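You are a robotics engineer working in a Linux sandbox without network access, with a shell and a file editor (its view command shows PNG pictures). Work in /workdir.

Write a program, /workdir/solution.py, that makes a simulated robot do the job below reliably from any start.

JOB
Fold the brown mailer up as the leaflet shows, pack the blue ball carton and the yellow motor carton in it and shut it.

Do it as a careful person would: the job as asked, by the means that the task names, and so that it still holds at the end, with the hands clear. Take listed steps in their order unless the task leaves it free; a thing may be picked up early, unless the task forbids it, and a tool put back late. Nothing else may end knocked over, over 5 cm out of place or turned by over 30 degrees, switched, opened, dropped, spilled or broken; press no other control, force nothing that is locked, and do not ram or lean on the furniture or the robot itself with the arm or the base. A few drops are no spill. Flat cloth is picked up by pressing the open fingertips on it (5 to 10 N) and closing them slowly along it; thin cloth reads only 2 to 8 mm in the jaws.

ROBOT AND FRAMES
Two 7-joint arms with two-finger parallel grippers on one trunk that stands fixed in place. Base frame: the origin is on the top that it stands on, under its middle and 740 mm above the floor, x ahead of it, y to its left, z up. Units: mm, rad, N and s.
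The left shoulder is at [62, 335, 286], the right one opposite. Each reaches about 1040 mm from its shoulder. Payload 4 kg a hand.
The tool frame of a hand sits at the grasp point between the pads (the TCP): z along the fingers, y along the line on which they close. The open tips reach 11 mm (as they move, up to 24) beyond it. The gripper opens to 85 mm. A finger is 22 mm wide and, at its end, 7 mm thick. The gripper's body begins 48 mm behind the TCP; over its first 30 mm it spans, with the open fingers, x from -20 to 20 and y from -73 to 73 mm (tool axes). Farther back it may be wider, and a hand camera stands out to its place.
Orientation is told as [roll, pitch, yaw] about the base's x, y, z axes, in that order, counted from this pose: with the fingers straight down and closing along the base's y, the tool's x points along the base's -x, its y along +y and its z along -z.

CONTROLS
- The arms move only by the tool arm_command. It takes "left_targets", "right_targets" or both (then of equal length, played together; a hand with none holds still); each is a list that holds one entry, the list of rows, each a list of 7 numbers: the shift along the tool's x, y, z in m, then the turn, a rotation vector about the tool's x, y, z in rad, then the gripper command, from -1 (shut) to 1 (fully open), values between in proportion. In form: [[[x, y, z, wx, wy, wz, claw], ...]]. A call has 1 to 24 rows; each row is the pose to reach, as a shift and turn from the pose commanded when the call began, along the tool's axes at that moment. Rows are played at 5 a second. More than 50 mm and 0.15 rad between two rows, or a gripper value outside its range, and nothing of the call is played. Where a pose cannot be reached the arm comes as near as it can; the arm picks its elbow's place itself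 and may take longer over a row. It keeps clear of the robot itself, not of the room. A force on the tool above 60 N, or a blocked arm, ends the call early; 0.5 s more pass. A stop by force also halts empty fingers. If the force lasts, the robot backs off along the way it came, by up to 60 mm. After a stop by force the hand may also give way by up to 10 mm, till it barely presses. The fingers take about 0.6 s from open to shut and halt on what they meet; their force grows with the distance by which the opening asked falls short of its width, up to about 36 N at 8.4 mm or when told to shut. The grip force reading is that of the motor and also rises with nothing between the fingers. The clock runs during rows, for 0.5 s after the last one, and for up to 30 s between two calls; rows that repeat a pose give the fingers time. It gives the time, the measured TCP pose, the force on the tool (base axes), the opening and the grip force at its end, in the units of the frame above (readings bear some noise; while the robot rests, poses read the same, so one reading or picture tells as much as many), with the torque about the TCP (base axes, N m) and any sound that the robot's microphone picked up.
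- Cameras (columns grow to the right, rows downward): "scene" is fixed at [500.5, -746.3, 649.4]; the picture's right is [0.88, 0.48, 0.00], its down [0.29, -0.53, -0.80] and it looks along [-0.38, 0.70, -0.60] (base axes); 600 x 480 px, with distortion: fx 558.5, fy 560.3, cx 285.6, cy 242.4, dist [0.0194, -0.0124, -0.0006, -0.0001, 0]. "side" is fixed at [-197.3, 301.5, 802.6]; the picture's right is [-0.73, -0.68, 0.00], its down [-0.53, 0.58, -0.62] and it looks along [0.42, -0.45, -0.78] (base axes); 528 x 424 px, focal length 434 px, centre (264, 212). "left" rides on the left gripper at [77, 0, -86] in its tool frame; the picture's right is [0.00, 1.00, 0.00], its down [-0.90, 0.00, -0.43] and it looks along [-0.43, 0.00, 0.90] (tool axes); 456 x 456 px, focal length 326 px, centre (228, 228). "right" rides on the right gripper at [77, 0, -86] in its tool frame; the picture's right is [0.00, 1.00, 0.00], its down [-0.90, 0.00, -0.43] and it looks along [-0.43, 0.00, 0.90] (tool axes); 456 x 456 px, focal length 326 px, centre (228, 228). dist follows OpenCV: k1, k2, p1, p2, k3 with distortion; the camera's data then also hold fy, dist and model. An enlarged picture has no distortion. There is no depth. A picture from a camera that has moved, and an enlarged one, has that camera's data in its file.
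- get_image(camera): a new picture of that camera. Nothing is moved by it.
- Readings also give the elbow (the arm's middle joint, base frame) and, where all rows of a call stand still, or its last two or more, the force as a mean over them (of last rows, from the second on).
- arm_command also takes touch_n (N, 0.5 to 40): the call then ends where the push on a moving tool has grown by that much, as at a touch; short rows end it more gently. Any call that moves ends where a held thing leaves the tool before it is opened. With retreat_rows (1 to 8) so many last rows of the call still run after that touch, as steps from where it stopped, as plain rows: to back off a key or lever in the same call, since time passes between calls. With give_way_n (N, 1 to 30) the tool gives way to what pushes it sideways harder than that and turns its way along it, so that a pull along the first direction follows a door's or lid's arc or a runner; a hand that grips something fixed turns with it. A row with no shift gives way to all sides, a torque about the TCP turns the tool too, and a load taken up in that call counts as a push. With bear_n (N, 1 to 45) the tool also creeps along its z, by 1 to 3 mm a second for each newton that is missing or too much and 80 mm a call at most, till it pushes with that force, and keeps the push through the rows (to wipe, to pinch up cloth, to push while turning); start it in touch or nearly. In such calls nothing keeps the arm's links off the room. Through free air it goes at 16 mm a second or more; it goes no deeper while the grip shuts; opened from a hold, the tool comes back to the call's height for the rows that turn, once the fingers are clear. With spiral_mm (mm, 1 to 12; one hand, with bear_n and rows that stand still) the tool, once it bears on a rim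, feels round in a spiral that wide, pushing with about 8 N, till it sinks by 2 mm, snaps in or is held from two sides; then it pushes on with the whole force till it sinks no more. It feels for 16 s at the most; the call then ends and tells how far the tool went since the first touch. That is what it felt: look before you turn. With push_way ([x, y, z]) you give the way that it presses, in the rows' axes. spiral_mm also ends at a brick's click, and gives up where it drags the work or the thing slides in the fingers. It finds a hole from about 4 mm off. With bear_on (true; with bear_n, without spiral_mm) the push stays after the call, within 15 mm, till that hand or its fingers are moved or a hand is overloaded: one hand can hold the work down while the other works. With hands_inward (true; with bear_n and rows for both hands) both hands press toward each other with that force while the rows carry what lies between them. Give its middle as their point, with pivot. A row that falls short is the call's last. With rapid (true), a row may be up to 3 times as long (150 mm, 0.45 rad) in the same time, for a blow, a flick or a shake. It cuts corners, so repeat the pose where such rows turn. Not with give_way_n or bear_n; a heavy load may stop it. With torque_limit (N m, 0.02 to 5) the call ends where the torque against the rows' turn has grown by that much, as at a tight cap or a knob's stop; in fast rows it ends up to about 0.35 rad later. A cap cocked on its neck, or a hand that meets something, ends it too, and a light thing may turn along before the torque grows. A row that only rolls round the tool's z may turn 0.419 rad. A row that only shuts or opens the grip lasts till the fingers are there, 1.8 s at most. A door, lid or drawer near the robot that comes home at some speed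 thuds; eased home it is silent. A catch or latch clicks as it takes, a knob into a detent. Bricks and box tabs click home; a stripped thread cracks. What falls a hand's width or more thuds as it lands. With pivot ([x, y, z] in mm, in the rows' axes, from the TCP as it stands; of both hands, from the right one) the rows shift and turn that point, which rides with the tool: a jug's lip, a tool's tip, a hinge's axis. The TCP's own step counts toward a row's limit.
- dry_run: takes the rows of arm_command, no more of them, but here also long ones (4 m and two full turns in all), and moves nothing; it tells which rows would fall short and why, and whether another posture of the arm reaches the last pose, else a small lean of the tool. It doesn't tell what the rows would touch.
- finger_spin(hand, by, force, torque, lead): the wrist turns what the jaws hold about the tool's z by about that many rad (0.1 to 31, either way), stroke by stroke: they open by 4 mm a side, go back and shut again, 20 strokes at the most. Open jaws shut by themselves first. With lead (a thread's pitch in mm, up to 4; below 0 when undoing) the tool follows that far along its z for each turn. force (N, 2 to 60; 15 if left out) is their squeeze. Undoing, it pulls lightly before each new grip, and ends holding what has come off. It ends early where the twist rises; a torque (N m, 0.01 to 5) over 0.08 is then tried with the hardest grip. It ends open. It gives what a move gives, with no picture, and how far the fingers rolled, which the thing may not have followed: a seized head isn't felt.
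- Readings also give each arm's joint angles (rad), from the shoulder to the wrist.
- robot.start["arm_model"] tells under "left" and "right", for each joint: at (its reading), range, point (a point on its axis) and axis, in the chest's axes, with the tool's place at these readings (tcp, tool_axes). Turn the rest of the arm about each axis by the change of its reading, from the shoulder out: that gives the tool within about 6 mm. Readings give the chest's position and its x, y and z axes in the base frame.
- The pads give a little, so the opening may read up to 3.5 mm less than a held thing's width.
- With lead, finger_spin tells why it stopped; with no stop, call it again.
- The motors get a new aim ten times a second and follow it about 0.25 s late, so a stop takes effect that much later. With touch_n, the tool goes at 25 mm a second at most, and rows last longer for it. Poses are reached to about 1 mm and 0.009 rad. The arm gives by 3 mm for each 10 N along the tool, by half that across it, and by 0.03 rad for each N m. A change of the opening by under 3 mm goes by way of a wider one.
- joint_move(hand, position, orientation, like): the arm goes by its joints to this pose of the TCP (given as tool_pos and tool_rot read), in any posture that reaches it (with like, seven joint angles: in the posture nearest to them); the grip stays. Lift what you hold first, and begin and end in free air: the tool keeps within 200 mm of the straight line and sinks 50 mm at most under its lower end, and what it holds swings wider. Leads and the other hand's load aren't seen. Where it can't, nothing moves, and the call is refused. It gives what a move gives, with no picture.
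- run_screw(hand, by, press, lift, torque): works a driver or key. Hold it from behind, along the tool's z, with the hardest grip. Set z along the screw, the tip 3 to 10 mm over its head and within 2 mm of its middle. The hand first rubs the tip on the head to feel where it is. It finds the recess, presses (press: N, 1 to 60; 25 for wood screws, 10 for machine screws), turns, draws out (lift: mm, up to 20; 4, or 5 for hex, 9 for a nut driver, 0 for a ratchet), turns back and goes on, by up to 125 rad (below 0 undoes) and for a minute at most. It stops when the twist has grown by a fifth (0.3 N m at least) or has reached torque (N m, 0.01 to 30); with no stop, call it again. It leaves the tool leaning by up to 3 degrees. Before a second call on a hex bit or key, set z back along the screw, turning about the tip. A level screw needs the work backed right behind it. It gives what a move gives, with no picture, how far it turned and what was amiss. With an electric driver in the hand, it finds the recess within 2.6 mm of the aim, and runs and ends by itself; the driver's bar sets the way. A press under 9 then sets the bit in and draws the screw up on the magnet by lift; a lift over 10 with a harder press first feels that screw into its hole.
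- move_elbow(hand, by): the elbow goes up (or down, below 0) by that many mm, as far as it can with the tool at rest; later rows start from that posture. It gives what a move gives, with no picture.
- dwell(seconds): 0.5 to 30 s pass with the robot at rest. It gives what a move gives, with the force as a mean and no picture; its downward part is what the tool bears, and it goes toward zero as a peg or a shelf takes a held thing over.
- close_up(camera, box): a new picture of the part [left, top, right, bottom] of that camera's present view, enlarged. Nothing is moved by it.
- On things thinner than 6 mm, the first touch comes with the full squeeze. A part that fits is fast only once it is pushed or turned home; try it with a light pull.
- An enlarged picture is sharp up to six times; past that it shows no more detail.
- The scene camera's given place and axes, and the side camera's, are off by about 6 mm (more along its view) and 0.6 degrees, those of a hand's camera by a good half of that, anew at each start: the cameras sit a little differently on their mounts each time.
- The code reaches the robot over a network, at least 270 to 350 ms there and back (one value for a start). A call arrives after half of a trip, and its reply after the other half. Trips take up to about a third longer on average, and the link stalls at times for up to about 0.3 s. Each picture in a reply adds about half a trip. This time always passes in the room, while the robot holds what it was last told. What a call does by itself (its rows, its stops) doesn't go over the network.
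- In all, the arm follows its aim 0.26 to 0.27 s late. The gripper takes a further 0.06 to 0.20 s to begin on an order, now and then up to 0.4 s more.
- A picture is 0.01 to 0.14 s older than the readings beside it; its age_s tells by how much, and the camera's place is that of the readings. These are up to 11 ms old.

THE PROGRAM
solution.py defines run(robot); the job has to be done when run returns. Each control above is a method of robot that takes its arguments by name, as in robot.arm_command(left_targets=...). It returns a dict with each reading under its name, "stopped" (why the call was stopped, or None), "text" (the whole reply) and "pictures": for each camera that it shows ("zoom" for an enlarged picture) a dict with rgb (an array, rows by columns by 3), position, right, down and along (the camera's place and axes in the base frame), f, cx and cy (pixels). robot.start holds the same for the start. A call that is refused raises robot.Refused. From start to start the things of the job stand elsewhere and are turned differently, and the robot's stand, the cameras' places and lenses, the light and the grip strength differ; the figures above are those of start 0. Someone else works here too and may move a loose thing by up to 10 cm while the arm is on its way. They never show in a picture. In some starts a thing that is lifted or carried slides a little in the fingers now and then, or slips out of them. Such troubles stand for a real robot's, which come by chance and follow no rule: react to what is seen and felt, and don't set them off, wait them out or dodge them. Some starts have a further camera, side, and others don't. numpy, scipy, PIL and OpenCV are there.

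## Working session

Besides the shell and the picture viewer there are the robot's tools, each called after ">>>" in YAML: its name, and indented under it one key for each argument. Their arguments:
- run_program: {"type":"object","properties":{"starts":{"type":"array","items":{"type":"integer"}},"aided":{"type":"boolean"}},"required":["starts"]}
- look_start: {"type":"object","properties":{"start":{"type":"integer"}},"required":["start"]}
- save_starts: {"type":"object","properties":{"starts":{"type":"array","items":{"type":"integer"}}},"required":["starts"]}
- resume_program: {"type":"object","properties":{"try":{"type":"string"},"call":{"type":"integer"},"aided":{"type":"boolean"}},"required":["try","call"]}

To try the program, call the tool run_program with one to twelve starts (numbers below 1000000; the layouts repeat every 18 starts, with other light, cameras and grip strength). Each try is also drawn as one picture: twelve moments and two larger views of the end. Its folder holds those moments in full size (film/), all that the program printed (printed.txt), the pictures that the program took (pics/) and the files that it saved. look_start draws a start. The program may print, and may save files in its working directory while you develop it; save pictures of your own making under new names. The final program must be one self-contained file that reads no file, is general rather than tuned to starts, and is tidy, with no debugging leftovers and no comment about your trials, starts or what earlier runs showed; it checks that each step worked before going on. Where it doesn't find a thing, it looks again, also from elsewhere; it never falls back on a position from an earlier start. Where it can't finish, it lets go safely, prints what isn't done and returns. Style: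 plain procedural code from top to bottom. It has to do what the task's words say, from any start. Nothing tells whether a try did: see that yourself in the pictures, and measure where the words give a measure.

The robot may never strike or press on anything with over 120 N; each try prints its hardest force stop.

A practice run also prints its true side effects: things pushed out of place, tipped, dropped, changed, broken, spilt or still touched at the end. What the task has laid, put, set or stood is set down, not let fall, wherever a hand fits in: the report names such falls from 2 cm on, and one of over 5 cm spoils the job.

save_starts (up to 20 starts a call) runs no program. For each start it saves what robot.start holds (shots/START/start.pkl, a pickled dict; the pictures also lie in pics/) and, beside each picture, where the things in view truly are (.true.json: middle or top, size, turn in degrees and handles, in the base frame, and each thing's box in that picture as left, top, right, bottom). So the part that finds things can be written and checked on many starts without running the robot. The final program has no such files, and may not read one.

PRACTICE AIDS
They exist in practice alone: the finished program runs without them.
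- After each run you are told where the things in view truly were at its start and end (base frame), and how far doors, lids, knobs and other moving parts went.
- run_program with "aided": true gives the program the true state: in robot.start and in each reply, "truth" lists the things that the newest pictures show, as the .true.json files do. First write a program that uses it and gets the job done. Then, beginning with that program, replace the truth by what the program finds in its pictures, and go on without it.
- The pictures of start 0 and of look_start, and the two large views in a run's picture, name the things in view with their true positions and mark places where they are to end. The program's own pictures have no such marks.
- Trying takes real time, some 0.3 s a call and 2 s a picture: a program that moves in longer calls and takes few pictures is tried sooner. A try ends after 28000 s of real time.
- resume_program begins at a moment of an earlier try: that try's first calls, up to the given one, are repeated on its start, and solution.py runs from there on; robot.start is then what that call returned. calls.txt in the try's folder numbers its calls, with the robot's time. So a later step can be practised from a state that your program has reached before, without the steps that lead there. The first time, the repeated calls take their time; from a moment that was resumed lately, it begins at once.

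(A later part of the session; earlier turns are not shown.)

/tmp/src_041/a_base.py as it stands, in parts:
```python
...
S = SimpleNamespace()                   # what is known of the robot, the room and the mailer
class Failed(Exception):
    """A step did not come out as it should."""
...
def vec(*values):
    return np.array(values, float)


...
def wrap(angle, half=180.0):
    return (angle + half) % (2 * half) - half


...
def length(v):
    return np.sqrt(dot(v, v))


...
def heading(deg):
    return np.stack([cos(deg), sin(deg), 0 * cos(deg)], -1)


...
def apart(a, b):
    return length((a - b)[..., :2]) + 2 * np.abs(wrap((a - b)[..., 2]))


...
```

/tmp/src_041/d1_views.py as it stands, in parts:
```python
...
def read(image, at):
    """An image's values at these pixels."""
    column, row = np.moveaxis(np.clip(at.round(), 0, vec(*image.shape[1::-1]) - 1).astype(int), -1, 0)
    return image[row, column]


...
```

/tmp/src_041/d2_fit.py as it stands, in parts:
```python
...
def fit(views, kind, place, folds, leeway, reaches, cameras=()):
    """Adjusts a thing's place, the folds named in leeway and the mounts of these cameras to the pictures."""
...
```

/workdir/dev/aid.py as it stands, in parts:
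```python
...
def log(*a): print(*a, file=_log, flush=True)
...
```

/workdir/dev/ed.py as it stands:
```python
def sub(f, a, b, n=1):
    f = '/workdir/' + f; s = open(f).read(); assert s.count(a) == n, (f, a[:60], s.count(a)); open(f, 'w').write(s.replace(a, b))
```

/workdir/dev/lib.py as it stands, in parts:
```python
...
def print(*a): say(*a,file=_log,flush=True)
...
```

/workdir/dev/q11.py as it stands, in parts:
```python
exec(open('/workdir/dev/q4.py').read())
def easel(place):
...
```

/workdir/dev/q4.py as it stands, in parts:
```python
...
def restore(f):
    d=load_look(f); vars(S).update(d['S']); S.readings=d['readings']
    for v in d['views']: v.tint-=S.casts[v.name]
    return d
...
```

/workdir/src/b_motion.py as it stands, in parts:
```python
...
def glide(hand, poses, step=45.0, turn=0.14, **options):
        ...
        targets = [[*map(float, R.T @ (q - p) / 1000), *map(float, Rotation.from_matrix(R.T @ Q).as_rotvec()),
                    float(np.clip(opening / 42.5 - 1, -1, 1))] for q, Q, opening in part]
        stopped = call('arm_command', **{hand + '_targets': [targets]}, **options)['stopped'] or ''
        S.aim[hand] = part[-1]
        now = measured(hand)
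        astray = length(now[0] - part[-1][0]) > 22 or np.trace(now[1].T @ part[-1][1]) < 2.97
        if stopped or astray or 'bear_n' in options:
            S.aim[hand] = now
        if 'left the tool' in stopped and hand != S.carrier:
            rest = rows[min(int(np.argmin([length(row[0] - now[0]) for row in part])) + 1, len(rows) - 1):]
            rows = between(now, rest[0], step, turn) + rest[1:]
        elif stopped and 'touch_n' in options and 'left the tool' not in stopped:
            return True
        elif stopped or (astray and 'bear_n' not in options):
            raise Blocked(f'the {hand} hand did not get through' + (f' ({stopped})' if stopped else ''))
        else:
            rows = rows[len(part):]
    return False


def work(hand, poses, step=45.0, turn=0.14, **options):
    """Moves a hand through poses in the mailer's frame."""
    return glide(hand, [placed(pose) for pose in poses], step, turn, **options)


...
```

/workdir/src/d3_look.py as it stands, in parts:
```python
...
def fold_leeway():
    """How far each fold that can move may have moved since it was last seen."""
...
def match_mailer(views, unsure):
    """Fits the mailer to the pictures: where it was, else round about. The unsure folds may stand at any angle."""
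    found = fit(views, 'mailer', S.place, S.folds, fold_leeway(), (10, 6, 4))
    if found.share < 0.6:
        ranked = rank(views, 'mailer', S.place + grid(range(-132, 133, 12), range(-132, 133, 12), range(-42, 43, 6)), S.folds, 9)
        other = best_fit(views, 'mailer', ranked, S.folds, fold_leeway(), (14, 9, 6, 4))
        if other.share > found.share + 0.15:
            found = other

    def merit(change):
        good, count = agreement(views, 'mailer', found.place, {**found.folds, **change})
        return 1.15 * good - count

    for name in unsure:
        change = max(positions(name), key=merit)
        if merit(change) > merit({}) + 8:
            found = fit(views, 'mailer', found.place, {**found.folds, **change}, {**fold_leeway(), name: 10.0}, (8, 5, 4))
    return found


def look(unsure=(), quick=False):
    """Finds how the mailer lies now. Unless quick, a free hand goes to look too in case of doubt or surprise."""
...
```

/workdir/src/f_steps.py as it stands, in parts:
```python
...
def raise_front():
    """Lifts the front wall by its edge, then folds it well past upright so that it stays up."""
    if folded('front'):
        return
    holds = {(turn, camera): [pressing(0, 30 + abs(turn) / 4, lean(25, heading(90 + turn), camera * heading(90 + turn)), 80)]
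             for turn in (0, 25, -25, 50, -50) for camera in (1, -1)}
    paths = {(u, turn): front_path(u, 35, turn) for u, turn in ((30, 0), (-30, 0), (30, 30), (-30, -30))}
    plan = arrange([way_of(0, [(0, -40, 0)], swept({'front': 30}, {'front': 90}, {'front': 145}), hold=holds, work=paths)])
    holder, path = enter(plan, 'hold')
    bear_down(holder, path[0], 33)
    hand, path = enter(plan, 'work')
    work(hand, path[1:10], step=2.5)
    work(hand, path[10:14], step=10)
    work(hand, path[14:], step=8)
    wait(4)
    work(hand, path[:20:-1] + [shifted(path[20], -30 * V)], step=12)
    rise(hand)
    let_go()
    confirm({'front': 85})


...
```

```bash
cd /workdir; cat src/d1_views.py src/d2_fit.py
```

```text
# ---------------------------------------------------------------- cameras

EYE = vec(77, 0, -86)                   # a hand's camera in the tool frame
EYE_AXES = np.column_stack([V, vec(-0.902, 0, -0.431), vec(-0.431, 0, 0.902)])
MOUNT_LEEWAY = vec(5, 5, 5, 0.5, 0.5, 0.5, 2, 2)
FIXTURES = np.array([(-from_pole(z * Z), 0, z, 26) for z in range(110, 800, 30)] + [(-145, 0, 840, 65), (0, 0, 35, 55)]
                    + [(x, 0, 100, 42) for x in (-80, -40, 0, 45)]
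                    + [(60, 330 * s, z, 58) for s in (1, -1) for z in range(20, 340, 40)], float)


def arm_balls(hand):
    """Middles and radii of balls that cover an arm, and of those that cover its fingers."""
    p, R, _ = measured(hand)
    chain = np.column_stack([arm_now(hand), LINK_RADII + 4])
    chain = np.vstack([2 * chain[0] - chain[1], chain])
    fingers = [[*(p + R @ vec(0, s * (width(hand) / 2 + out), back)), radius] for s in (1, -1)
               for back, out, radius in ((10, 4, 14), (-8, 7, 16), (-26, 12, 20), (-48, 8, 26))]
    return np.vstack([np.linspace(chain[i], chain[i + 1], 4)[:3] for i in range(8)] + [chain[8:10]]), np.array(fingers)


def view_of(name, picture):
    """A picture with its camera's data and the balls that hide things from it.

    Its tint holds the logarithms of red over green and of green over blue, which shade leaves unchanged."""
    balls = [FIXTURES]
    for hand in HANDS:
        arm, fingers = arm_balls(hand)
        balls += [arm[:16] if hand == name else arm, fingers]
    light = np.log(cv2.GaussianBlur(picture['rgb'].astype(np.float32), (0, 0), 0.7) + 4)
    return SimpleNamespace(
        name=name, rgb=picture['rgb'], tint=light[..., :2] - light[..., 1:] - S.casts[name],
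        eye=np.array(picture['position'], float),
        R=np.column_stack([picture['right'], picture['down'], picture['along']]),
        focal=vec(picture['f'], picture.get('fy', picture['f'])), centre=vec(picture['cx'], picture['cy']),
        dist=np.array(picture.get('dist', np.zeros(5)), float), balls=np.vstack(balls))


def balance(views):
    """Takes one camera's colour cast out of its pictures, so that their coolest greys have no tint."""
    tints = np.vstack([cv2.blur(view.tint, (7, 7))[view.rgb.min(-1) > 45][::9] for view in views])
    cast = np.median(tints[np.argsort(tints.sum(-1))[len(tints) // 10:len(tints) // 3]], 0)
    S.casts[views[0].name] += cast
    for view in views:
        view.tint -= cast


def take_view(name):
    return view_of(name, call('get_image', camera=name)['pictures'][name])


def pixels(view, points, mount=None):
    """Where points appear in a picture. A mount holds the errors of a camera's seat and of its arm's readings."""
    shift, turn, offset = np.split(S.mounts[view.name] if mount is None else mount, (3, 6))
    ahead = (points + vec(*offset, 0) - view.eye) @ (view.R @ rot(turn, length(turn))) + shift
    xy = ahead[..., :2] / np.maximum(ahead[..., 2:], 1)
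    r2, (k1, k2, p1, p2, k3) = np.minimum(dot(xy, xy), 1.5)[..., None], view.dist
    xy = xy * (1 + r2 * (k1 + r2 * (k2 + r2 * k3)) + 2 * (xy @ vec(p2, p1))[..., None]) + r2 * vec(p2, p1)
    return xy * view.focal + view.centre - 0.5


def framed(view, at):
    return ((at > 1) & (at < vec(*view.rgb.shape[1::-1]) - 2)).all(-1)


def hidden(eye, points, balls):
    """Which points lie behind one of the balls."""
    to_balls = balls[:, :3] - eye
    nearest = unit(points - eye) @ to_balls.T
    along = np.clip(nearest, 0, length(points - eye)[..., None])
    return (dot(to_balls, to_balls) - 2 * along * nearest + along ** 2 < balls[:, 3] ** 2).any(-1)


def seen(view, points):
    return framed(view, pixels(view, points)) & ~hidden(view.eye, points, view.balls)


def read(image, at):
    """An image's values at these pixels."""
    column, row = np.moveaxis(np.clip(at.round(), 0, vec(*image.shape[1::-1]) - 1).astype(int), -1, 0)
    return image[row, column]


def coloured(tint, kind):
    """Which tints are those of the mailer, of a carton or of the tray."""
    red, green = tint[..., 0], tint[..., 1]
    if kind == 'mailer':
        return (red > 0.08) & (red < 0.38) & (green > 0.15) & (green < 0.55) & (red + green > 0.3)
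    if kind == 'blue':
        return (red < 0.15) & (green < -0.14) & (red + green < -0.16)
    if kind == 'yellow':
        return (red > 0) & (green > np.minimum(np.maximum(0.65, 2 * red), 0.1 + 3.3 * red)) & (green > 0.25)
    return (red > 0.5) & (green < 0.4)


def strength(tint, kind):
    """A measure that falls steadily from the colour of a thing to the colours round it."""
    red, green = tint[..., 0], tint[..., 1]
    if kind == 'mailer':
        return np.clip(red + green, -0.1, 0.65)
    return np.clip(-red - green, -0.6, 0.9) if kind == 'blue' else np.clip(green - red / 2, -0.2, 0.9)


def share_seen(hand, pose, points):
    """The share of these points that a hand's camera would see from a pose."""
    eye = pose[0] + pose[1] @ EYE
    x, y, z = ((points - eye) @ pose[1] @ EYE_AXES).T
    in_picture = (np.abs(x) < 0.66 * z) & (y > -0.66 * z) & (y < 0.3 * z)
    return np.mean(in_picture & ~hidden(eye, points, np.vstack([FIXTURES, *arm_balls(OTHER[hand])])))


def gap_to_other(hand, balls):
    """The least gap between an arm along each of several paths and the other arm, as it stands and as it will rise."""
    other = OTHER[hand]
    risen = ease_of(other, [[above(measured(other))]], swivels=(0,))[2][0, 0]
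    return arms_gap(balls, np.array([arm_now(other), risen]))


def go_and_see(points, earlier=()):
    """Takes a free hand to where it sees these points from a new side. Returns its picture in a list."""
    options, target = [], points.mean(0) * vec(1, 1, 0)
    for hand in (hand for hand in HANDS if hand != S.holder):
        poses = []
        for distance, turn, top in product((60, 160, 260), range(0, 360, 20), (1, -1)):
            way = heading(turn)
            R = lean(np.degrees(np.arctan2(distance, 400)) - 14 * top, way, top * way)
            poses.append((target + way * distance + Z * 400 - R @ EYE, R, S.aim[hand][2]))
        margin, swivel, balls = ease_of(hand, [[pose] for pose in poses])
        for i in np.flatnonzero((margin > 15) & (gap_to_other(hand, balls) > 55)):
            p, R, _ = poses[i]
            novelty = min([length(p + R @ EYE - view.eye) for view in earlier] + [250]) / 250
            way = length(p - S.aim[hand][0]) / 2000 + (3 - np.trace(R.T @ S.aim[hand][1])) / 30
            options.append((share_seen(hand, poses[i], points) * novelty - way, hand, poses[i], swivel[i]))
    for _, hand, pose, swivel in sorted(options, key=lambda option: -option[0])[:3]:
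        try:
            rise(hand)
            swing_to(hand, pose, swivel)
            return [take_view(hand)]
        except Failed:
            continue
    return []


def pan(hand):
    """Pictures all round from one spot near the flat blank, taken as the upright hand rolls."""
    middle = spots(weight_centre()[None], S.place)[0]
    points = middle + grid(range(-400, 401, 40), range(-400, 401, 40), [380])
    points = points[(length((points - shoulder(hand))[:, :2]) > 300) & (length(points[:, :2]) > 180)]
    paths = [[(p, lean(0, U, heading(bearing(p - shoulder(hand)) + turn)), 85.0) for turn in range(-150, 151, 60)]
             for p in points]
    margin, swivel, balls = ease_of(hand, paths, swivels=(0, -20))
    margin = np.minimum(margin, gap_to_other(hand, balls) - 30)
    best = np.argmax(np.minimum(margin, 15) - length((points - middle)[:, :2]) / 100)
    path = min(paths[best], paths[best][::-1], key=lambda path: -np.trace(path[0][1].T @ S.aim[hand][1]))
    rise(hand)
    swing_to(hand, path[0], swivel[best])
    views = []
    for pose in path:
        glide(hand, [pose, pose, pose], turn=0.14)
        views.append(take_view(hand))
    balance(views)
    return views


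# ---------------------------------------------------------------- matching shapes to pictures

def make_solid(outline, height):
    """The bounding planes of an upright prism, and points along its edges with the edges' directions."""
    corners = np.array([(u, v, 0.0) for u, v in outline])
    sides = np.roll(corners, -1, 0) - corners
    normals = unit(np.cross(sides, Z))
    normals *= np.sign(dot(normals, corners - corners.mean(0)))[:, None]
    points, ways = [], []
    for corner, side in zip(corners, sides):
        count = int(round(length(side) / 10))
        for k, z in product(range(count), (0, height)):
            points.append(corner + side * (k + 0.5) / count + z * Z)
            ways.append(unit(side))
    return SimpleNamespace(normals=np.vstack([normals, Z, -Z]), offsets=np.r_[dot(normals, corners), height, 0],
                           points=np.array(points), ways=np.array(ways))


def block_solid(long, wide, high):
    return {'whole': make_solid(rectangle(-long / 2, long / 2, -wide / 2, wide / 2), high)}


SHAPES = {'mailer': {name: make_solid(panel[3], CARD) for name, panel in PANELS.items()},
          **{name: block_solid(*size) for name, size in CARTONS.items()}}


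def posed(kind, place, folds):
    """A thing's solids, each with its turn and shift in the base frame."""
    origin, M = frames(place)
    parts = panel_frames(folds) if kind == 'mailer' else {'whole': (np.eye(3), CARD * Z)}
    return [(SHAPES[kind][name], M @ R, origin + M @ t) for name, (R, t) in parts.items()]


def edge_points(solids):
    return np.vstack([solid.points @ R.T + t for solid, R, t in solids])


def covered(eye, points, solids, depth=np.inf):
    """Which rays from the eye through the points meet a solid, within depth times the point's distance."""
    met = np.zeros(len(points), bool)
    for solid, R, t in solids:
        normals = solid.normals @ R.T
        rate = normals @ (points - eye).T + 1e-9
        crossing = (solid.offsets + normals @ (t - eye))[:, None] / rate
        met |= np.where(rate < 0, crossing, 0).max(0) < np.where(rate > 0, crossing, depth).min(0).clip(None, depth)
    return met


def silhouette(eye, solids):
    """The numbers of the edge points that lie on a thing's outline as seen from the eye, and their outward ways."""
    points = edge_points(solids)
    across = unit(np.cross(points - eye, np.vstack([solid.ways @ R.T for solid, R, _ in solids])))
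    numbers, outward = np.tile(np.arange(len(points)), 2), np.vstack([across, -across])
    for offset in (0.2, 3.5, 7, -4):
        keep = covered(eye, points[numbers] + offset * outward, solids) == (offset < 0)
        numbers, outward = numbers[keep], outward[keep]
    return numbers, outward


def outline_in(view, kind, solids):
    """The same for the part of the outline that a picture shows, with the points themselves."""
    numbers, outward = silhouette(view.eye, solids)
    points = edge_points(solids)[numbers]
    keep = seen(view, points + 4 * outward) & seen(view, points - 4 * outward)
    if kind != 'mailer':
        keep &= ~covered(view.eye, points + 2 * outward + Z, posed('mailer', S.place, S.folds), 0.99)
    return numbers[keep], outward[keep], points[keep]


def agreement(views, kind, place, folds):
    """How many points of a thing's outline the pictures bear out, and how many they show in all."""
    solids, good, count = posed(kind, place, folds), 0, 0
    for view in views:
        _, outward, points = outline_in(view, kind, solids)
        gap = np.maximum(3.5, 2.5 * length(points - view.eye) / view.focal[0])[:, None] * outward
        inside, outside = (coloured(read(view.tint, pixels(view, points + s * gap)), kind) for s in (-1, 1))
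        good, count = good + np.sum(inside & ~outside), count + len(points)
    return good, count


def rank(views, kind, places, folds, slack):
    """These places for a thing, sorted by how well its outline, give or take slack, suits the pictures."""
    score, middle = np.zeros(len(places)), places.mean(0)
    origin, M = frames(middle)
    solids = posed(kind, np.zeros(3), folds)
    for view in views:
        numbers, outward = silhouette(M.T @ (view.eye - origin) if any(folds.values()) else 2000 * Z, solids)
        pick = np.linspace(0, len(numbers) - 1, 60).astype(int)
        points, outward = edge_points(solids)[numbers[pick]], outward[pick]
        mask = np.pad(coloured(view.tint, kind)[1:-1, 1:-1], 1).astype(np.int8)
        for part in np.array_split(np.arange(len(places)), 1 + len(places) // 4000):
            inside, outside = (pixels(view, spots(points + s * slack * outward, places[part])) for s in (-1, 1))
            score[part] += ((read(mask, inside) - read(mask, outside)) * framed(view, outside)).sum(-1)
    return places[np.argsort(-score)]


def find_edges(view, kind, solids, reach):
    """Looks across each point of the outline, reach mm either way, for the step in colour.

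    Returns the points' numbers, the pixels of the steps and the vectors that turn a miss in pixels into mm."""
    numbers, outward, points = outline_in(view, kind, solids)
    if not len(numbers):
        return numbers, np.zeros((0, 2)), np.zeros((0, 2))
    at = pixels(view, points)
    across = pixels(view, points + outward) - at
    along = unit(pixels(view, points + np.cross(outward, unit(points - view.eye))) - at)
    across -= along * dot(across, along)[:, None]
    span = np.maximum(reach * length(across), 2.5)
    offsets = np.arange(-int(span.max()) - 4, int(span.max()) + 4.1, 0.5)
    line = (at[:, None] + offsets[:, None] * unit(across)[:, None]).astype(np.float32)
    tint = cv2.remap(view.tint, line, None, cv2.INTER_LINEAR, borderMode=cv2.BORDER_REPLICATE)
    level = strength(tint, kind)
    step = cv2.filter2D(level, -1, np.float32([[1, 2, 2, 2, 1, 0, -1, -2, -2, -2, -1]]) / 8)
    valid = coloured(np.roll(tint, 5, 1), kind) & ~coloured(np.roll(tint, -5, 1), kind)
    merit = np.where(valid & (np.abs(offsets) <= span[:, None]), step * (1 - 0.3 * np.abs(offsets) / span[:, None]), 0)
    best = merit.argmax(1)
    weights = np.maximum(step, 1e-6) ** 3 * (np.abs(offsets - offsets[best][:, None]) <= 2)
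    found = at + (weights @ offsets / weights.sum(1))[:, None] * unit(across)
    keep = merit.max(1) > 0.08
    return numbers[keep], found[keep], (across / dot(across, across)[:, None])[keep]


def fit(views, kind, place, folds, leeway, reaches, cameras=()):
    """Adjusts a thing's place, the folds named in leeway and the mounts of these cameras to the pictures."""
    def unpack(x):
        mounts = dict(zip(cameras, x[3 + len(leeway):].reshape(-1, len(MOUNT_LEEWAY))))
        return x[:3], {**folds, **dict(zip(leeway, x[3:]))}, {**S.mounts, **mounts}

    def misses(x):
        at, angles, mounts = unpack(x)
        points = edge_points(posed(kind, at, angles))
        return np.concatenate([dot(pixels(view, points[numbers], mounts[view.name]) - found, scale)
                               for view, (numbers, found, scale) in zip(views, edges)])

    x = np.concatenate([place, [folds.get(name, 0.0) for name in leeway]] + [S.mounts[name] for name in cameras])
    prior = np.r_[x[:3 + len(leeway)], np.zeros(len(MOUNT_LEEWAY) * len(cameras))]
    stiffness = np.concatenate([[20, 20, 8], list(leeway.values())] + [MOUNT_LEEWAY] * len(cameras)) ** -2.0
    for reach in reaches:
        solids = posed(kind, *unpack(x)[:2])
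        edges = [find_edges(view, kind, solids, reach) for view in views]
        trust = np.concatenate([np.full(len(edge[0]), 0.5 if view.name in HANDS else 0.05)
                                for view, edge in zip(views, edges)])
        miss, change = misses(x), np.zeros(len(x))
        slopes = np.column_stack([misses(x + 0.05 * unit_step) - miss for unit_step in np.eye(len(x))]) / 0.05
        for scale in np.geomspace(reach, max(1.0, reach / 5), 8):
            weights = trust / (1 + ((miss + slopes @ change) / scale) ** 2) ** 2
            normal = slopes.T @ (weights[:, None] * slopes) + np.diag(stiffness)
            change = -np.linalg.solve(normal, slopes.T @ (weights * miss) + stiffness * (x - prior))
        x = x + change
        place, folds, S.mounts = unpack(x)
    good, count = agreement(views, kind, place, folds)
    doubt = np.sqrt(np.diag(np.linalg.inv(normal)))
    return SimpleNamespace(place=place, folds=folds, good=good, count=count, share=good / (count + 5),
                           doubt=length(doubt[:3] * vec(1, 1, 2)), fold_doubt=dict(zip(leeway, doubt[3:])))


def best_fit(views, kind, ranked, folds, leeway, reaches):
    """Fits a thing from the first few distinct places of a ranking and keeps the best result."""
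    results = []
    while len(ranked) and len(results) < 4:
        results.append(fit(views, kind, ranked[0], folds, leeway, reaches))
        ranked = ranked[apart(ranked, ranked[0]) > 45]
    return max(results, key=lambda result: 1.5 * result.good - 0.5 * result.count, default=None)


def cells_of(views, kind, spacing, height):
    """The points of a level grid at which most pictures show the colour of a thing."""
    cells = grid(range(-600, 901, spacing), range(-900, 901, spacing), [height])
    votes = np.zeros(len(cells))
    for view in views:
        at = pixels(view, cells)
        votes += framed(view, at) * coloured(read(view.tint, at), kind)
    return cells[votes >= max(1, votes.max() / 2)]


def search(views, kind):
    """Looks for the flat blank or a carton anywhere on the bench."""
    spacing, height, turns, slack = (24, 3, range(-180, 180, 8), 18) if kind == 'mailer' else (8, 14, range(0, 180, 15), 7)
    cells = cells_of(views, kind, spacing, height)
    if not len(cells):
        return None
    places = np.vstack([cells * vec(1, 1, 0) + turn * Z for turn in turns])
    return best_fit(views, kind, rank(views, kind, places, {}, slack), {}, {}, (1.5 * slack, slack, 6, 4))
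```

```bash
cd /workdir; grep -n -B3 -A12 'MISS' runs/044_start87/log.txt | sed 's/ q\[[^]]*\]//' | cut -c1-250 | head -40; for d in runs/044_start*; do tail -1 $d/calls.txt; done
```

```text
161-#189 438/452 arm_c arrange_folded>slide>lead r tip[-19 -86  28] F[1.1 0.4 3.7] w2.6 front=90 back=90 +be=-32 -be=-32 @279,153,58  
162-#190 439/453 move_ arrange_folded>slide>lead r tip[-19 -86  28] F[ 0.9 -0.2  4. ] w2.6 front=90 back=90 +be=-32 -be=-32 @278,153,58  ['right hand out of reach, approached as far as the arm can: row 1']
163-  look017 ['sc', 'si', 'le'] 232/323 doubt 1.1 0.2s [-2.7  5.8 -1.8] {'-be': '-19/-32'}
164:  MISS [-2.7  5.8 -1.8]
165-#194 445/457 joint enter>approach>swing_to l tip[192  95 281] F[-1.1 -0.2 -0.6] w0.1 front=90 back=90 +be=-32 -be=-32 @278,153,58  
166-#195 448/459 arm_c fold_ears>enter>approach l tip[192  98  23] F[ 0.6 -0.3 -0.6] w0.1 front=90 back=90 +be=-32 -be=-32 @278,153,58  
167-#196 450/461 arm_c fold_ears>sweep l tip[130  98  21] F[-0.3  0.1 -0.8] w0.1 front=90 back=90 +be=-32 -be=-32 @278,153,58  
168-#197 458/467 arm_c fold_ears>sweep l tip[66 35 22] F[ 1.8 -1.1 -0.8] w0.1 front=90 back=78 +be=149 -be=-32 @276,153,58  
169-#198 462/470 dwell fold_ears>sweep>wait front=90 back=78 +be=150 -be=-32 @276,153,58  
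170-#199 466/472 arm_c fold_ears>sweep l tip[176  21  19] F[-0.1 -0.2  0.2] w0.1 front=90 back=78 +be=84 -be=-28 @278,153,58  
171-#200 469/474 arm_c fold_ears>sweep l tip[130 -94  19] F[-0.5  0.2  0.7] w0.1 front=90 back=78 +be=84 -be=-28 @278,153,58  
172-#201 475/478 arm_c fold_ears>sweep l tip[ 73 -28  20] F[0.6 1.3 0.2] w0.1 front=90 back=78 +fe=134 +be=84 -be=-28 @278,153,57  
173-#202 479/481 dwell fold_ears>sweep>wait front=90 back=78 +fe=134 +be=84 -be=-28 @278,153,57  
174-#203 482/484 arm_c fold_ears>sweep l tip[180 -23  20] F[ 0.1 -0.4 -0.6] w0.1 front=90 back=78 +fe=75 +be=84 -be=-28 @278,153,58  
175-#204 485/486 arm_c fold_ears>rise l tip[180 -24 281] F[-0.5 -0.3  0.2] w0.1 front=90 back=78 +fe=75 +be=84 -be=-28 @278,154,58  
176-  look018 ['sc', 'si', 'le'] 303/306 doubt 0.6 0.5s [ 0.4 -0.9 -0.5] {'+fe': '82/75', '-be': '-22/-28'}
447 989.4 s joint_move
467 1036.2 s joint_move
473 1059.6 s joint_move
450 992.6 s joint_move
487 1006.5 s joint_move
459 1042.0 s joint_move
580 1296.3 s joint_move
489 1110.0 s joint_move
87 250.4 s get_image
478 1015.3 s joint_move
469 1037.7 s joint_move
606 1349.8 s joint_move
```

```bash
cd /workdir; cat > /tmp/q31.py <<'E'
exec(open('/workdir/dev/q4.py').read())
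import re
rows=[]
for f in sorted(glob.glob('runs/04[24]_start*/log.txt')):
    for l in open(f):
        m=re.match(r'  look(\d+) (\[.*?\]) (\d+)/(\d+) doubt ([\d.]+) [\d.]+s \[(.*?)\] (.*)',l)
        if m:
            e=np.array(m[6].split(),float); rows.append((f.split('/')[1],m[1],m[2],int(m[3])/(int(m[4])+5),float(m[5]),e,apart(e,0*e),m[7]))
print(len(rows), np.percentile([r[6] for r in rows],[50,90,97,99]), np.percentile([r[3] for r in rows],[2,5,10,20,50]).round(2).tolist())
for r in rows:
    if r[6]>5.5 or r[3]<0.76: print(r[0],r[1],r[2].replace("'",''),f'{r[3]:.2f}',r[4],r[5],r[7][:90])
E
python /tmp/q31.py | cut -c1-170 | head -60
```

```text
869 [  1.8   6.5  19.6 266.8] [0.04, 0.52, 0.64, 0.88, 0.95]
042_start55 006 [sc, si, le, ri] 0.16 2.2 [15.5 -1.1  2.1] {'back': '71/31'}
042_start55 007 [sc, si, le, ri, ri] 0.18 1.2 [ 6.6 14.4  2.6] {'front': '102/80', 'back': '102/31'}
042_start55 008 [sc, si, le, ri, ri, ri] 0.17 1.1 [ 6.3 14.3  2.5] {'front': '101/80', 'back': '102/31'}
042_start55 009 [sc, si, ri] 0.71 0.5 [ 3.5  8.2 -0.3] {'front': '90/80', 'back': '1/31'}
042_start55 010 [sc, si, ri, ri] 0.68 0.4 [ 3.5  8.1 -0.3] {'front': '90/80', 'back': '0/31'}
042_start55 011 [sc, si, ri, ri, ri] 0.66 0.4 [ 3.5  8.2 -0.3] {'front': '90/80', 'back': '0/31'}
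042_start55 012 [sc, si, le, ri] 0.63 0.5 [ 3.6  8.2 -0.2] {'front': '90/80', 'back': '0/31'}
042_start55 018 [sc, si, le, ri] 0.69 0.5 [3.5 7.  0.3] {'front': '83/76', 'back': '1/31'}
042_start55 019 [sc, si, ri] 0.71 0.7 [2.7 7.2 0.4] {'back': '1/31'}
042_start55 020 [sc, si, le, ri] 0.68 0.6 [3.6 7.  0.3] {'front': '83/76', 'back': '1/31'}
042_start58 006 [sc, si, le, ri] 0.54 0.6 [-3.1  5.1 -0.2] {'back': '-0/30'}
042_start58 007 [sc, si, le, ri, ri] 0.57 0.4 [-2.9  4.9 -0.3] {'back': '0/30'}
042_start58 008 [sc, si, le, ri, ri, le] 0.58 0.3 [-2.9  4.8 -0.3] {'back': '-0/30'}
042_start58 009 [sc, si, le, ri] 0.56 0.6 [-2.9  5.  -0.4] {'back': '0/30'}
042_start58 010 [sc, si, le, ri, ri] 0.58 0.4 [-3.   4.7 -0.3] {'front': '63/80', 'back': '1/30', '-fe': '40/-1'}
042_start58 011 [sc, si, le, ri, ri, ri] 0.58 0.4 [-3.2  4.6 -0.3] {'front': '102/80', 'back': '1/30', '-fe': '40/-1'}
042_start58 012 [sc, si, le, ri] 0.53 0.6 [-3.   4.5 -0.2] {'back': '-1/30', '-fe': '60/-1', '-o': '30/0'}
042_start58 013 [sc, si, le, ri, ri] 0.58 0.4 [-3.1  4.6 -0.3] {'front': '63/80', 'back': '0/30', '-fe': '40/-1'}
042_start58 014 [sc, si, le, ri, ri, ri] 0.58 0.4 [-3.   4.8 -0.3] {'front': '102/80', 'back': '1/30', '-fe': '40/-1'}
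042_start58 015 [sc, si, le, ri] 0.56 0.6 [-2.8  5.1 -0.4] {'back': '0/30'}
042_start58 016 [sc, si, le, ri, ri] 0.58 0.4 [-3.   4.8 -0.4] {'front': '65/80', 'back': '1/30', '-fe': '37/-1'}
042_start58 017 [sc, si, le, ri, ri, ri] 0.58 0.4 [-3.1  4.6 -0.3] {'front': '102/80', 'back': '0/30', '-fe': '30/-1'}
042_start58 018 [sc, si, le, ri] 0.52 0.7 [-2.8  4.5 -0.3] {'back': '-1/30', '-o': '30/0'}
042_start58 019 [sc, si, le, ri, ri] 0.58 0.4 [-3.1  4.4 -0.3] {'front': '64/80', 'back': '0/30', '-fe': '44/-1', '-o': '22/0'}
042_start58 020 [sc, si, le, ri, ri, ri] 0.58 0.4 [-2.9  4.7 -0.3] {'front': '102/80', 'back': '0/30', '-fe': '30/-1'}
042_start60 008 [sc, si, le, ri] 0.43 0.8 [ 3. -6.  0.] {'front': '92/76', 'back': '65/32'}
042_start60 009 [sc, si, le, ri, ri] 0.62 0.4 [-4.7  7.5  0.2] {'back': '0/32'}
042_start60 010 [sc, si, le, ri, ri, le] 0.60 0.4 [-4.8  7.3  0.2] {'back': '0/32'}
042_start60 011 [sc, si, ri] 0.70 0.5 [-4.3  7.5  0.2] {'front': '119/76', 'back': '1/32'}
042_start60 012 [sc, si, ri, le] 0.68 0.4 [-4.3  7.4  0.1] {'front': '119/76', 'back': '0/32'}
042_start60 013 [sc, si, ri, le, ri] 0.65 0.4 [-4.3  7.2  0.1] {'front': '119/76', 'back': '1/32'}
042_start60 014 [sc, si, le, ri] 0.63 0.5 [-4.8  7.3  0.2] {'front': '119/76', 'back': '0/32'}
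042_start60 015 [sc, si, ri] 0.00 32.5 [-90.  176.1 -44.7] {'front': '120/89', 'back': '90/32', '+o': '50/0', '+t': '40/1', '+i': '60/0', '-o': '50/-
042_start60 016 [sc, si, ri, le] 0.00 32.5 [-90.  176.1 -44.7] {'front': '120/89', 'back': '100/32', '+o': '50/0', '+t': '40/1', '+i': '60/0', '+w': '60/
042_start60 017 [sc, si, ri, le, ri] 0.01 22.9 [-86.1 151.8 -41.3] {'front': '120/89', 'back': '90/32', '+o': '50/0', '+t': '40/1', '+i': '60/0', '+w': '90/0
042_start60 018 [sc, si, le, ri] 0.00 25.7 [-39.7 146.3 -48.8] {'front': '120/89', 'back': '110/32', '+o': '50/0', '+t': '40/1', '+i': '60/0', '+w': '30/
042_start60 019 [sc, si, le, ri, ri] 0.00 32.5 [-43.7 149.3 -47.3] {'front': '120/89', 'back': '100/32', '+o': '50/0', '+t': '40/1', '+i': '60/0', '-o': '50/
042_start60 020 [sc, si, le, ri, ri, ri] 0.00 27.2 [-76.6 167.3 -47.1] {'front': '120/89', 'back': '100/32', '+o': '50/0', '+t': '40/1', '+i': '60/0', '-o': '50/
042_start60 021 [sc, si, le, ri] 0.00 32.5 [-89.5 175.9 -45.5] {'front': '120/89', 'back': '110/32', '+o': '45/0', '+t': '25/1', '+i': '35/0', '-o': '50/
042_start60 022 [sc, si, le, ri, ri] 0.00 32.5 [-89.5 175.9 -45.5] {'front': '120/89', 'back': '90/32', '+o': '45/0', '+t': '25/1', '+i': '35/0', '-o': '50/-
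042_start60 023 [sc, si, le, ri, ri, ri] 0.01 22.5 [-97.9 150.3 -43.6] {'front': '120/89', 'back': '90/32', '+o': '70/0', '+t': '50/1', '+i': '70/0', '-o': '50/-
042_start61 007 [sc, si, le, ri] 0.32 1.3 [-2.2 -5.3 -0.3] {'back': '62/31'}
042_start61 008 [sc, si, le, ri, le] 0.61 0.4 [-1.9 -6.5 -0. ] {'back': '1/31'}
042_start61 009 [sc, si, le, ri, le, le] 0.61 0.3 [-2.1 -6.4 -0. ] {'back': '1/31'}
042_start61 010 [sc, si, le, ri] 0.63 0.5 [-2.3 -6.   0. ] {'back': '1/31'}
042_start61 011 [sc, si, le, ri, ri] 0.65 0.4 [-2.  -6.2 -0.1] {'front': '54/77', 'back': '1/31', '-fe': '30/-1'}
042_start61 012 [sc, si, le, ri, ri, le] 0.66 0.3 [-2.3 -6.3 -0.1] {'back': '1/31'}
042_start61 013 [sc, si, le, ri] 0.64 0.4 [-3.1 -6.5 -0.2] {'back': '0/31'}
042_start63 014 [sc, si, le, ri] 0.25 1.6 [ 10.4 -10.3  -0.5] {'back': '114/31'}
042_start63 015 [sc, si, le, ri, le] 0.62 0.4 [-3.5 -5.6 -0. ] {'back': '-0/31'}
042_start63 016 [sc, si, le, ri, le, ri] 0.62 0.3 [-3.3 -5.4 -0.1] {'back': '0/31'}
042_start63 017 [sc, si, le] 0.68 0.6 [-3.9 -5.4 -0.2] {'front': '120/79', 'back': '-0/31'}
042_start63 018 [sc, si, le, ri] 0.69 0.4 [-3.1 -4.9 -0.2] {'front': '120/79', 'back': '0/31'}
042_start63 019 [sc, si, le, ri, le] 0.67 0.3 [-2.9 -5.4 -0.1] {'front': '120/79', 'back': '1/31'}
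042_start63 020 [sc, si, le, ri] 0.65 0.5 [-2.9 -5.6 -0.1] {'front': '120/79', 'back': '1/31'}
042_start65 016 [sc, si] 0.50 4.0 [-2.  -0.8 -0.4] {}
042_start65 017 [sc, si, le] 0.50 0.7 [-1.2  0.1 -0.5] {}
042_start65 018 [sc, si, le, le] 0.52 0.6 [-1.  -0.6 -0.7] {}
042_start65 019 [sc, si, le] 0.64 0.8 [-0.5  0.1 -0.1] {'+o': '90/0', '+t': '85/0', '+i': '95/-0', '+w': '80/0'}
```

```bash
cd /workdir; sed -i "s/04\[24\]_start/044_start/" /tmp/q31.py; python /tmp/q31.py | cut -c1-150 | head -40
```

```text
408 [1.8 2.9 3.6 4.5] [0.76, 0.87, 0.9, 0.93, 0.95]
044_start76 010 [sc, si, ri] 0.63 1.5 [-0.3  0.7 -0.1] {'back': '92/82'}
044_start76 011 [sc, si, ri, ri] 0.67 0.6 [ 0.9  0.9 -0.2] {'back': '91/82'}
044_start76 012 [sc, si, ri, ri, ri] 0.66 0.5 [ 1.5  1.2 -0.2] {'back': '92/82'}
044_start81 020 [sc, si, le] 0.69 0.8 [ 0.5  0.2 -0.2] {}
044_start81 021 [sc, si, le, le] 0.76 0.5 [ 0.2  0.3 -0.2] {}
044_start81 028 [sc, si, ri] 0.67 1.3 [1.3 0.7 0.4] {'back': '79/90'}
044_start81 029 [sc, si, ri, ri] 0.68 0.9 [0.2 2.1 0.6] {'back': '81/90', '-fe': '83/90'}
044_start81 030 [sc, si, ri, ri, ri] 0.68 0.5 [1.4 2.  0.7] {'back': '84/90'}
044_start87 017 [sc, si, le] 0.71 1.1 [-2.7  5.8 -1.8] {'-be': '-19/-32'}
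```

```bash
cd /workdir; cat > /tmp/q32.py <<'E'
exec(open('/workdir/dev/q4.py').read())
for run,n in (('76','010'),('76','012'),('81','020'),('81','028'),('81','030'),('87','017')):
    d=restore(f'runs/044_start{run}/look{n}.pkl'); views=d['views']; tf=d['true_folds']
    def show(tag,r): print('  ',tag,f'{r.good}/{r.count}',wrap(r.place-d['true_place']),{k:f'{r.folds.get(k,0):.0f}/{a:.0f}' for k,a in tf.items() if abs(r.folds.get(k,0)-a)>4})
    print(run,n,d['tag'],d['unsure'])
    r=match_mailer(views,d['unsure']); show('now',r)
    show('true',fit(views,'mailer',d['true_place'],{**S.folds,**tf},fold_leeway(),(4,)))
    show('wide',fit(views,'mailer',S.place,S.folds,{k:2*v for k,v in fold_leeway().items()},(24,16,10,6,4)))
    show('wide2',fit(views,'mailer',S.place,S.folds,fold_leeway(),(30,20,14,10,6,4)))
    for db in (-10,10): show(db,fit(views,'mailer',S.place,{**S.folds,'back':S.folds['back']+db},fold_leeway(),(10,6,4)))
E
python /tmp/q32.py | cut -c1-170
```

```text
76 010 confirm [('back ear', -1), ('front ear', -1)]
   now 158/246 [-0.3  0.7 -0.1] {'back': '92/82'}
   true 328/349 [-0.2  0.9 -0. ] {}
   wide 289/318 [-1.3  1.1  0. ] {}
   wide2 298/320 [-0.3  0.8 -0. ] {}
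   -10 298/320 [-0.3  0.9 -0. ] {}
   10 131/233 [-0.3  1.2 -0.4] {'back': '105/82'}
76 012 confirm [('back ear', -1), ('front ear', -1)]
   now 301/449 [ 1.5  1.2 -0.2] {'back': '92/82'}
   true 527/547 [ 1.3  1.2 -0.1] {}
   wide 507/530 [ 1.6  1.2 -0.1] {}
   wide2 501/518 [ 1.2  1.2 -0.1] {}
   -10 505/520 [ 1.3  1.2 -0.1] {}
   10 281/445 [ 1.6  1.1 -0.2] {'back': '98/82'}
81 020 confirm [('back ear', -1), ('front ear', -1)]
   now 210/298 [ 0.5  0.2 -0.2] {'back': '86/80', 'flap': '-3/-8'}
   true 281/302 [ 0.1  0.1 -0.1] {}
   wide 277/303 [ 0.1  0.1 -0.1] {}
   wide2 280/304 [ 0.1  0.2 -0.1] {'flap': '-3/-8'}
   -10 279/304 [ 0.1  0.2 -0.1] {'flap': '-3/-8'}
   10 188/323 [ 0.1  0.1 -0.3] {'back': '104/80', 'flap': '-3/-8'}
81 028 confirm [('outer', -1)]
   now 112/162 [1.3 0.7 0.4] {'back': '79/90', ('front ear', -1): '84/90'}
   true 160/166 [1.  0.6 0.4] {}
   wide 143/170 [0.9 0.7 0.4] {'flap': '-88/-8', ('back ear', 1): '93/88', ('front ear', -1): '84/90'}
   wide2 163/169 [0.9 0.5 0.6] {('front ear', -1): '84/90'}
   -10 115/175 [1.4 0.5 0.5] {'back': '61/90', ('back ear', 1): '94/88', ('front ear', -1): '84/90'}
   10 162/168 [0.8 0.5 0.6] {('front ear', -1): '84/90'}
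81 030 confirm [('outer', -1)]
   now 262/383 [1.4 2.  0.7] {'back': '84/90', ('front ear', -1): '84/90'}
   true 345/349 [1.  1.8 0.6] {}
   wide 349/362 [1.3 1.9 0.7] {'flap': '7/-8', ('front ear', 1): '82/78', ('back ear', 1): '94/88', ('front ear', -1): '84/90', ('back ear', -1): '84/90', ('wing', -1): '
   wide2 356/360 [1.1 1.8 0.6] {('front ear', -1): '84/90'}
   -10 205/361 [1.4 0.6 0.3] {'back': '68/90', ('back ear', 1): '93/88', ('front ear', -1): '84/90'}
   10 356/360 [1.1 1.8 0.6] {('front ear', -1): '84/90'}
87 017 slide []
   now 232/323 [-2.7  5.8 -1.8] {('back ear', -1): '-19/-32'}
   true 286/290 [ 2.1 -0.3 -0.5] {}
   wide 286/289 [ 2.4 -0.1 -0.5] {}
   wide2 284/287 [ 2.2 -0.  -0.5] {}
   -10 280/284 [ 2.3 -0.2 -0.5] {}
   10 220/284 [ 1.5  0.1 -0. ] {}
```

```bash
cd /workdir; cp -r src /tmp/src_044; python - <<'E'
import sys; sys.path.insert(0,'dev')
from ed import sub
sub('src/d3_look.py', """    found = fit(views, 'mailer', S.place, S.folds, fold_leeway(), (10, 6, 4))
    if found.share < 0.6:
""", """    found = fit(views, 'mailer', S.place, S.folds, fold_leeway(), (10, 6, 4))
    if found.share < 0.85:
        wider = fit(views, 'mailer', S.place, S.folds, fold_leeway(), (30, 20, 14, 10, 6, 4))
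        if wider.share > found.share + 0.05:
            found = wider
    if found.share < 0.6:
""")
sub('src/d2_fit.py', """    doubt = np.sqrt(np.diag(np.linalg.inv(normal)))
    return SimpleNamespace(place=place, folds=folds, good=good, count=count, share=good / (count + 5),
                           doubt=length(doubt[:3] * vec(1, 1, 2)), fold_doubt=dict(zip(leeway, doubt[3:])))
""", """    doubt = length(np.sqrt(np.diag(np.linalg.inv(normal)))[:3] * vec(1, 1, 2))
    return SimpleNamespace(place=place, folds=folds, good=good, count=count, share=good / (count + 5), doubt=doubt)
""")
E
cat > /tmp/q33.py <<'E'
exec(open('/workdir/dev/q4.py').read())
import re
for f in sorted(glob.glob('runs/04[24]_start*/log.txt')):
    k=0
    for l in open(f):
        m=re.match(r'  look(\d+) (\[.*?\]) (\d+)/(\d+) doubt ([\d.]+) [\d.]+s \[(.*?)\] (.*)',l)
        if m and int(m[3])/(int(m[4])+5)<0.87:
            k+=1
            if k>4: break
            d=restore(f.replace('log.txt',f'look{m[1]}.pkl')); tf=d['true_folds']; r=match_mailer(d['views'],d['unsure']); e=wrap(r.place-d['true_place'])
            e0=np.array(m[6].split(),float)
            print(f.split('/')[1],m[1],f'{int(m[3])/(int(m[4])+5):.2f} {apart(e0,0*e):.1f} -> {r.share:.2f} {apart(e,0*e):.1f}',{k:f'{r.folds.get(k,0):.0f}/{a:.0f}' for k,a in tf.items() if abs(r.folds.get(k,0)-a)>8})
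E
python /tmp/q33.py | cut -c1-130
```

```text
042_start55 006 0.16 19.7 -> 0.49 9.8 {'front': '95/80', 'back': '1/31'}
042_start55 007 0.18 21.0 -> 0.18 20.9 {'front': '102/80', 'back': '102/31'}
042_start55 008 0.17 20.6 -> 0.17 20.6 {'front': '101/80', 'back': '102/31'}
042_start55 009 0.71 9.5 -> 0.71 9.4 {'front': '90/80', 'back': '1/31'}
042_start58 006 0.54 6.4 -> 0.54 6.4 {'back': '-0/30'}
042_start58 007 0.57 6.3 -> 0.57 6.4 {'back': '0/30'}
042_start58 008 0.58 6.2 -> 0.58 6.2 {'back': '-0/30'}
042_start58 009 0.56 6.6 -> 0.56 6.6 {'back': '0/30'}
042_start60 008 0.43 6.7 -> 0.42 7.2 {'front': '92/76', 'back': '65/32'}
042_start60 009 0.62 9.3 -> 0.62 9.2 {'back': '0/32'}
042_start60 010 0.60 9.1 -> 0.60 9.1 {'back': '0/32'}
042_start60 011 0.70 9.0 -> 0.70 9.0 {'front': '119/76', 'back': '1/32'}
042_start61 007 0.32 6.3 -> 0.32 6.3 {'back': '62/31'}
042_start61 008 0.61 6.8 -> 0.61 6.8 {'back': '1/31'}
042_start61 009 0.61 6.7 -> 0.61 6.8 {'back': '1/31'}
042_start61 010 0.63 6.4 -> 0.63 6.5 {'back': '1/31'}
042_start62 012 0.81 3.5 -> 0.81 3.5 {}
042_start63 014 0.25 15.6 -> 0.25 15.5 {'back': '114/31'}
042_start63 015 0.62 6.6 -> 0.62 6.7 {'back': '-0/31'}
042_start63 016 0.62 6.5 -> 0.62 6.6 {'back': '0/31'}
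042_start63 017 0.68 7.1 -> 0.68 7.1 {'front': '120/79', 'back': '-0/31'}
042_start65 003 0.85 1.5 -> 0.85 1.5 {}
042_start65 004 0.83 1.9 -> 0.83 1.9 {}
042_start65 005 0.81 2.0 -> 0.81 2.0 {}
042_start65 006 0.83 2.0 -> 0.83 2.0 {}
042_start66 006 0.19 24.2 -> 0.19 24.2 {'back': '57/32'}
042_start66 007 0.25 8.4 -> 0.22 7.1 {'front': '96/78', 'back': '99/32'}
042_start66 008 0.60 9.5 -> 0.60 9.5 {'front': '101/78', 'back': '1/32'}
042_start66 009 0.66 9.1 -> 0.66 9.1 {'front': '95/78', 'back': '1/32', ('front ear', 1): '40/-1'}
042_start67 008 0.62 9.0 -> 0.62 9.1 {'back': '-0/34'}
042_start67 009 0.65 9.1 -> 0.65 9.0 {'back': '-0/34'}
042_start67 010 0.63 8.8 -> 0.63 8.9 {'back': '-0/34'}
042_start67 011 0.64 9.0 -> 0.64 9.0 {'back': '0/34', ('front ear', 1): '30/-1'}
042_start69 005 0.87 2.1 -> 0.87 2.0 {}
042_start69 014 0.32 74.8 -> 0.40 10.6 {'front': '93/80', 'back': '70/32'}
042_start69 015 0.52 10.2 -> 0.52 10.3 {'back': '0/32'}
042_start69 016 0.55 10.1 -> 0.65 10.1 {'front': '106/80', 'back': '0/32'}
042_start70 006 0.60 8.9 -> 0.60 8.8 {'back': '0/32'}
042_start70 007 0.66 8.1 -> 0.66 8.1 {'front': '87/78', 'back': '1/32'}
042_start70 008 0.66 8.2 -> 0.66 8.2 {'back': '1/32'}
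042_start70 009 0.80 8.3 -> 0.80 8.3 {'back': '1/32'}
042_start71 006 0.36 32.4 -> 0.36 32.4 {'front': '69/81', 'back': '125/30'}
042_start71 007 0.56 7.1 -> 0.56 7.1 {'back': '1/30'}
042_start71 008 0.59 7.2 -> 0.59 7.2 {'back': '1/30'}
042_start71 009 0.60 6.9 -> 0.60 6.9 {'back': '1/30'}
044_start76 010 0.63 1.0 -> 0.92 0.9 {}
044_start76 011 0.67 1.7 -> 0.94 1.4 {}
044_start76 012 0.66 2.3 -> 0.96 2.0 {}
044_start76 013 0.84 0.7 -> 0.94 0.7 {}
044_start78 015 0.83 1.6 -> 0.83 1.5 {}
044_start81 020 0.69 0.9 -> 0.91 0.3 {}
044_start81 021 0.76 0.8 -> 0.93 0.7 {}
044_start81 028 0.67 2.3 -> 0.94 2.2 {}
044_start81 029 0.68 3.3 -> 0.96 3.5 {}
044_start82 021 0.83 3.3 -> 0.83 3.2 {}
044_start82 035 0.83 3.5 -> 0.83 3.5 {}
044_start86 032 0.87 0.5 -> 0.87 0.5 {}
044_start87 017 0.71 10.0 -> 0.97 3.1 {}
044_start87 029 0.86 2.5 -> 0.86 2.4 {('top', 1): '85/94', ('inner', 1): '95/86', ('inner', -1): '95/87'}
044_start87 032 0.87 0.8 -> 0.87 0.8 {('top', 1): '85/94', ('inner', 1): '95/86', ('inner', -1): '95/87'}
044_start87 034 0.77 0.3 -> 0.77 0.4 {('top', 1): '85/94', ('inner', 1): '95/86', ('inner', -1): '95/87'}
```

```bash
cd /workdir; python - <<'E'
import sys; sys.path.insert(0,'dev')
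from ed import sub
sub('src/f_steps.py', """    work(hand, path[1:10], step=2.5)
    work(hand, path[10:14], step=10)
""", """    work(hand, path[1:3] + [path[2]] * 2, step=2.5)
    inward = heading(S.place[2] + 90)
    S.place = S.place + inward * np.clip(13 + inward @ S.readings[hand + '_contact_force'], 0, 4)
    work(hand, path[2:10], step=2.5)
    work(hand, path[10:14], step=10)
""")
sub('src/f_steps.py', '''    """Lifts the front wall by its edge, then folds it well past upright so that it stays up."""
''', '''    """Lifts the front wall by its edge, then folds it well past upright so that it stays up.

    Friction does the lifting, so the fingers go in farther if the blank gives way to them."""
''')
sub('src/b_motion.py', """        if 'left the tool' in stopped and hand != S.carrier:
            rest =""", """        if 'left the tool' in stopped:
            if hand == S.carrier:
                raise Failed('the carton has slipped out of the fingers')
            rest =""")
sub('src/b_motion.py', """        elif stopped and 'touch_n' in options and 'left the tool' not in stopped:
""", """        elif stopped and 'touch_n' in options:
""")
E
grep -n "S.packed\|S.carrier" src/*.py
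```

```text
src/b_motion.py:56:            if hand == S.carrier:
src/g_pack.py:26:        S.packed[name] = spot
src/g_pack.py:27:    return name in S.packed
src/g_pack.py:34:    u = S.packed['blue'][0]
src/g_pack.py:69:    S.carrier = hand
src/g_pack.py:104:    S.carrier, S.cartons[name] = None, place
src/g_pack.py:117:        if S.carrier and width(pick.hand) > CARTONS[name][1] - 7:
src/h_run.py:17:    S.holder = S.grip = S.carrier = None
src/h_run.py:43:    S.holder = S.grip = S.carrier = None
src/h_run.py:44:    S.place, S.folds, S.locked, S.cartons, S.packed = vec(250, 0, 90), dict(FLAT), [], {}, {}
```

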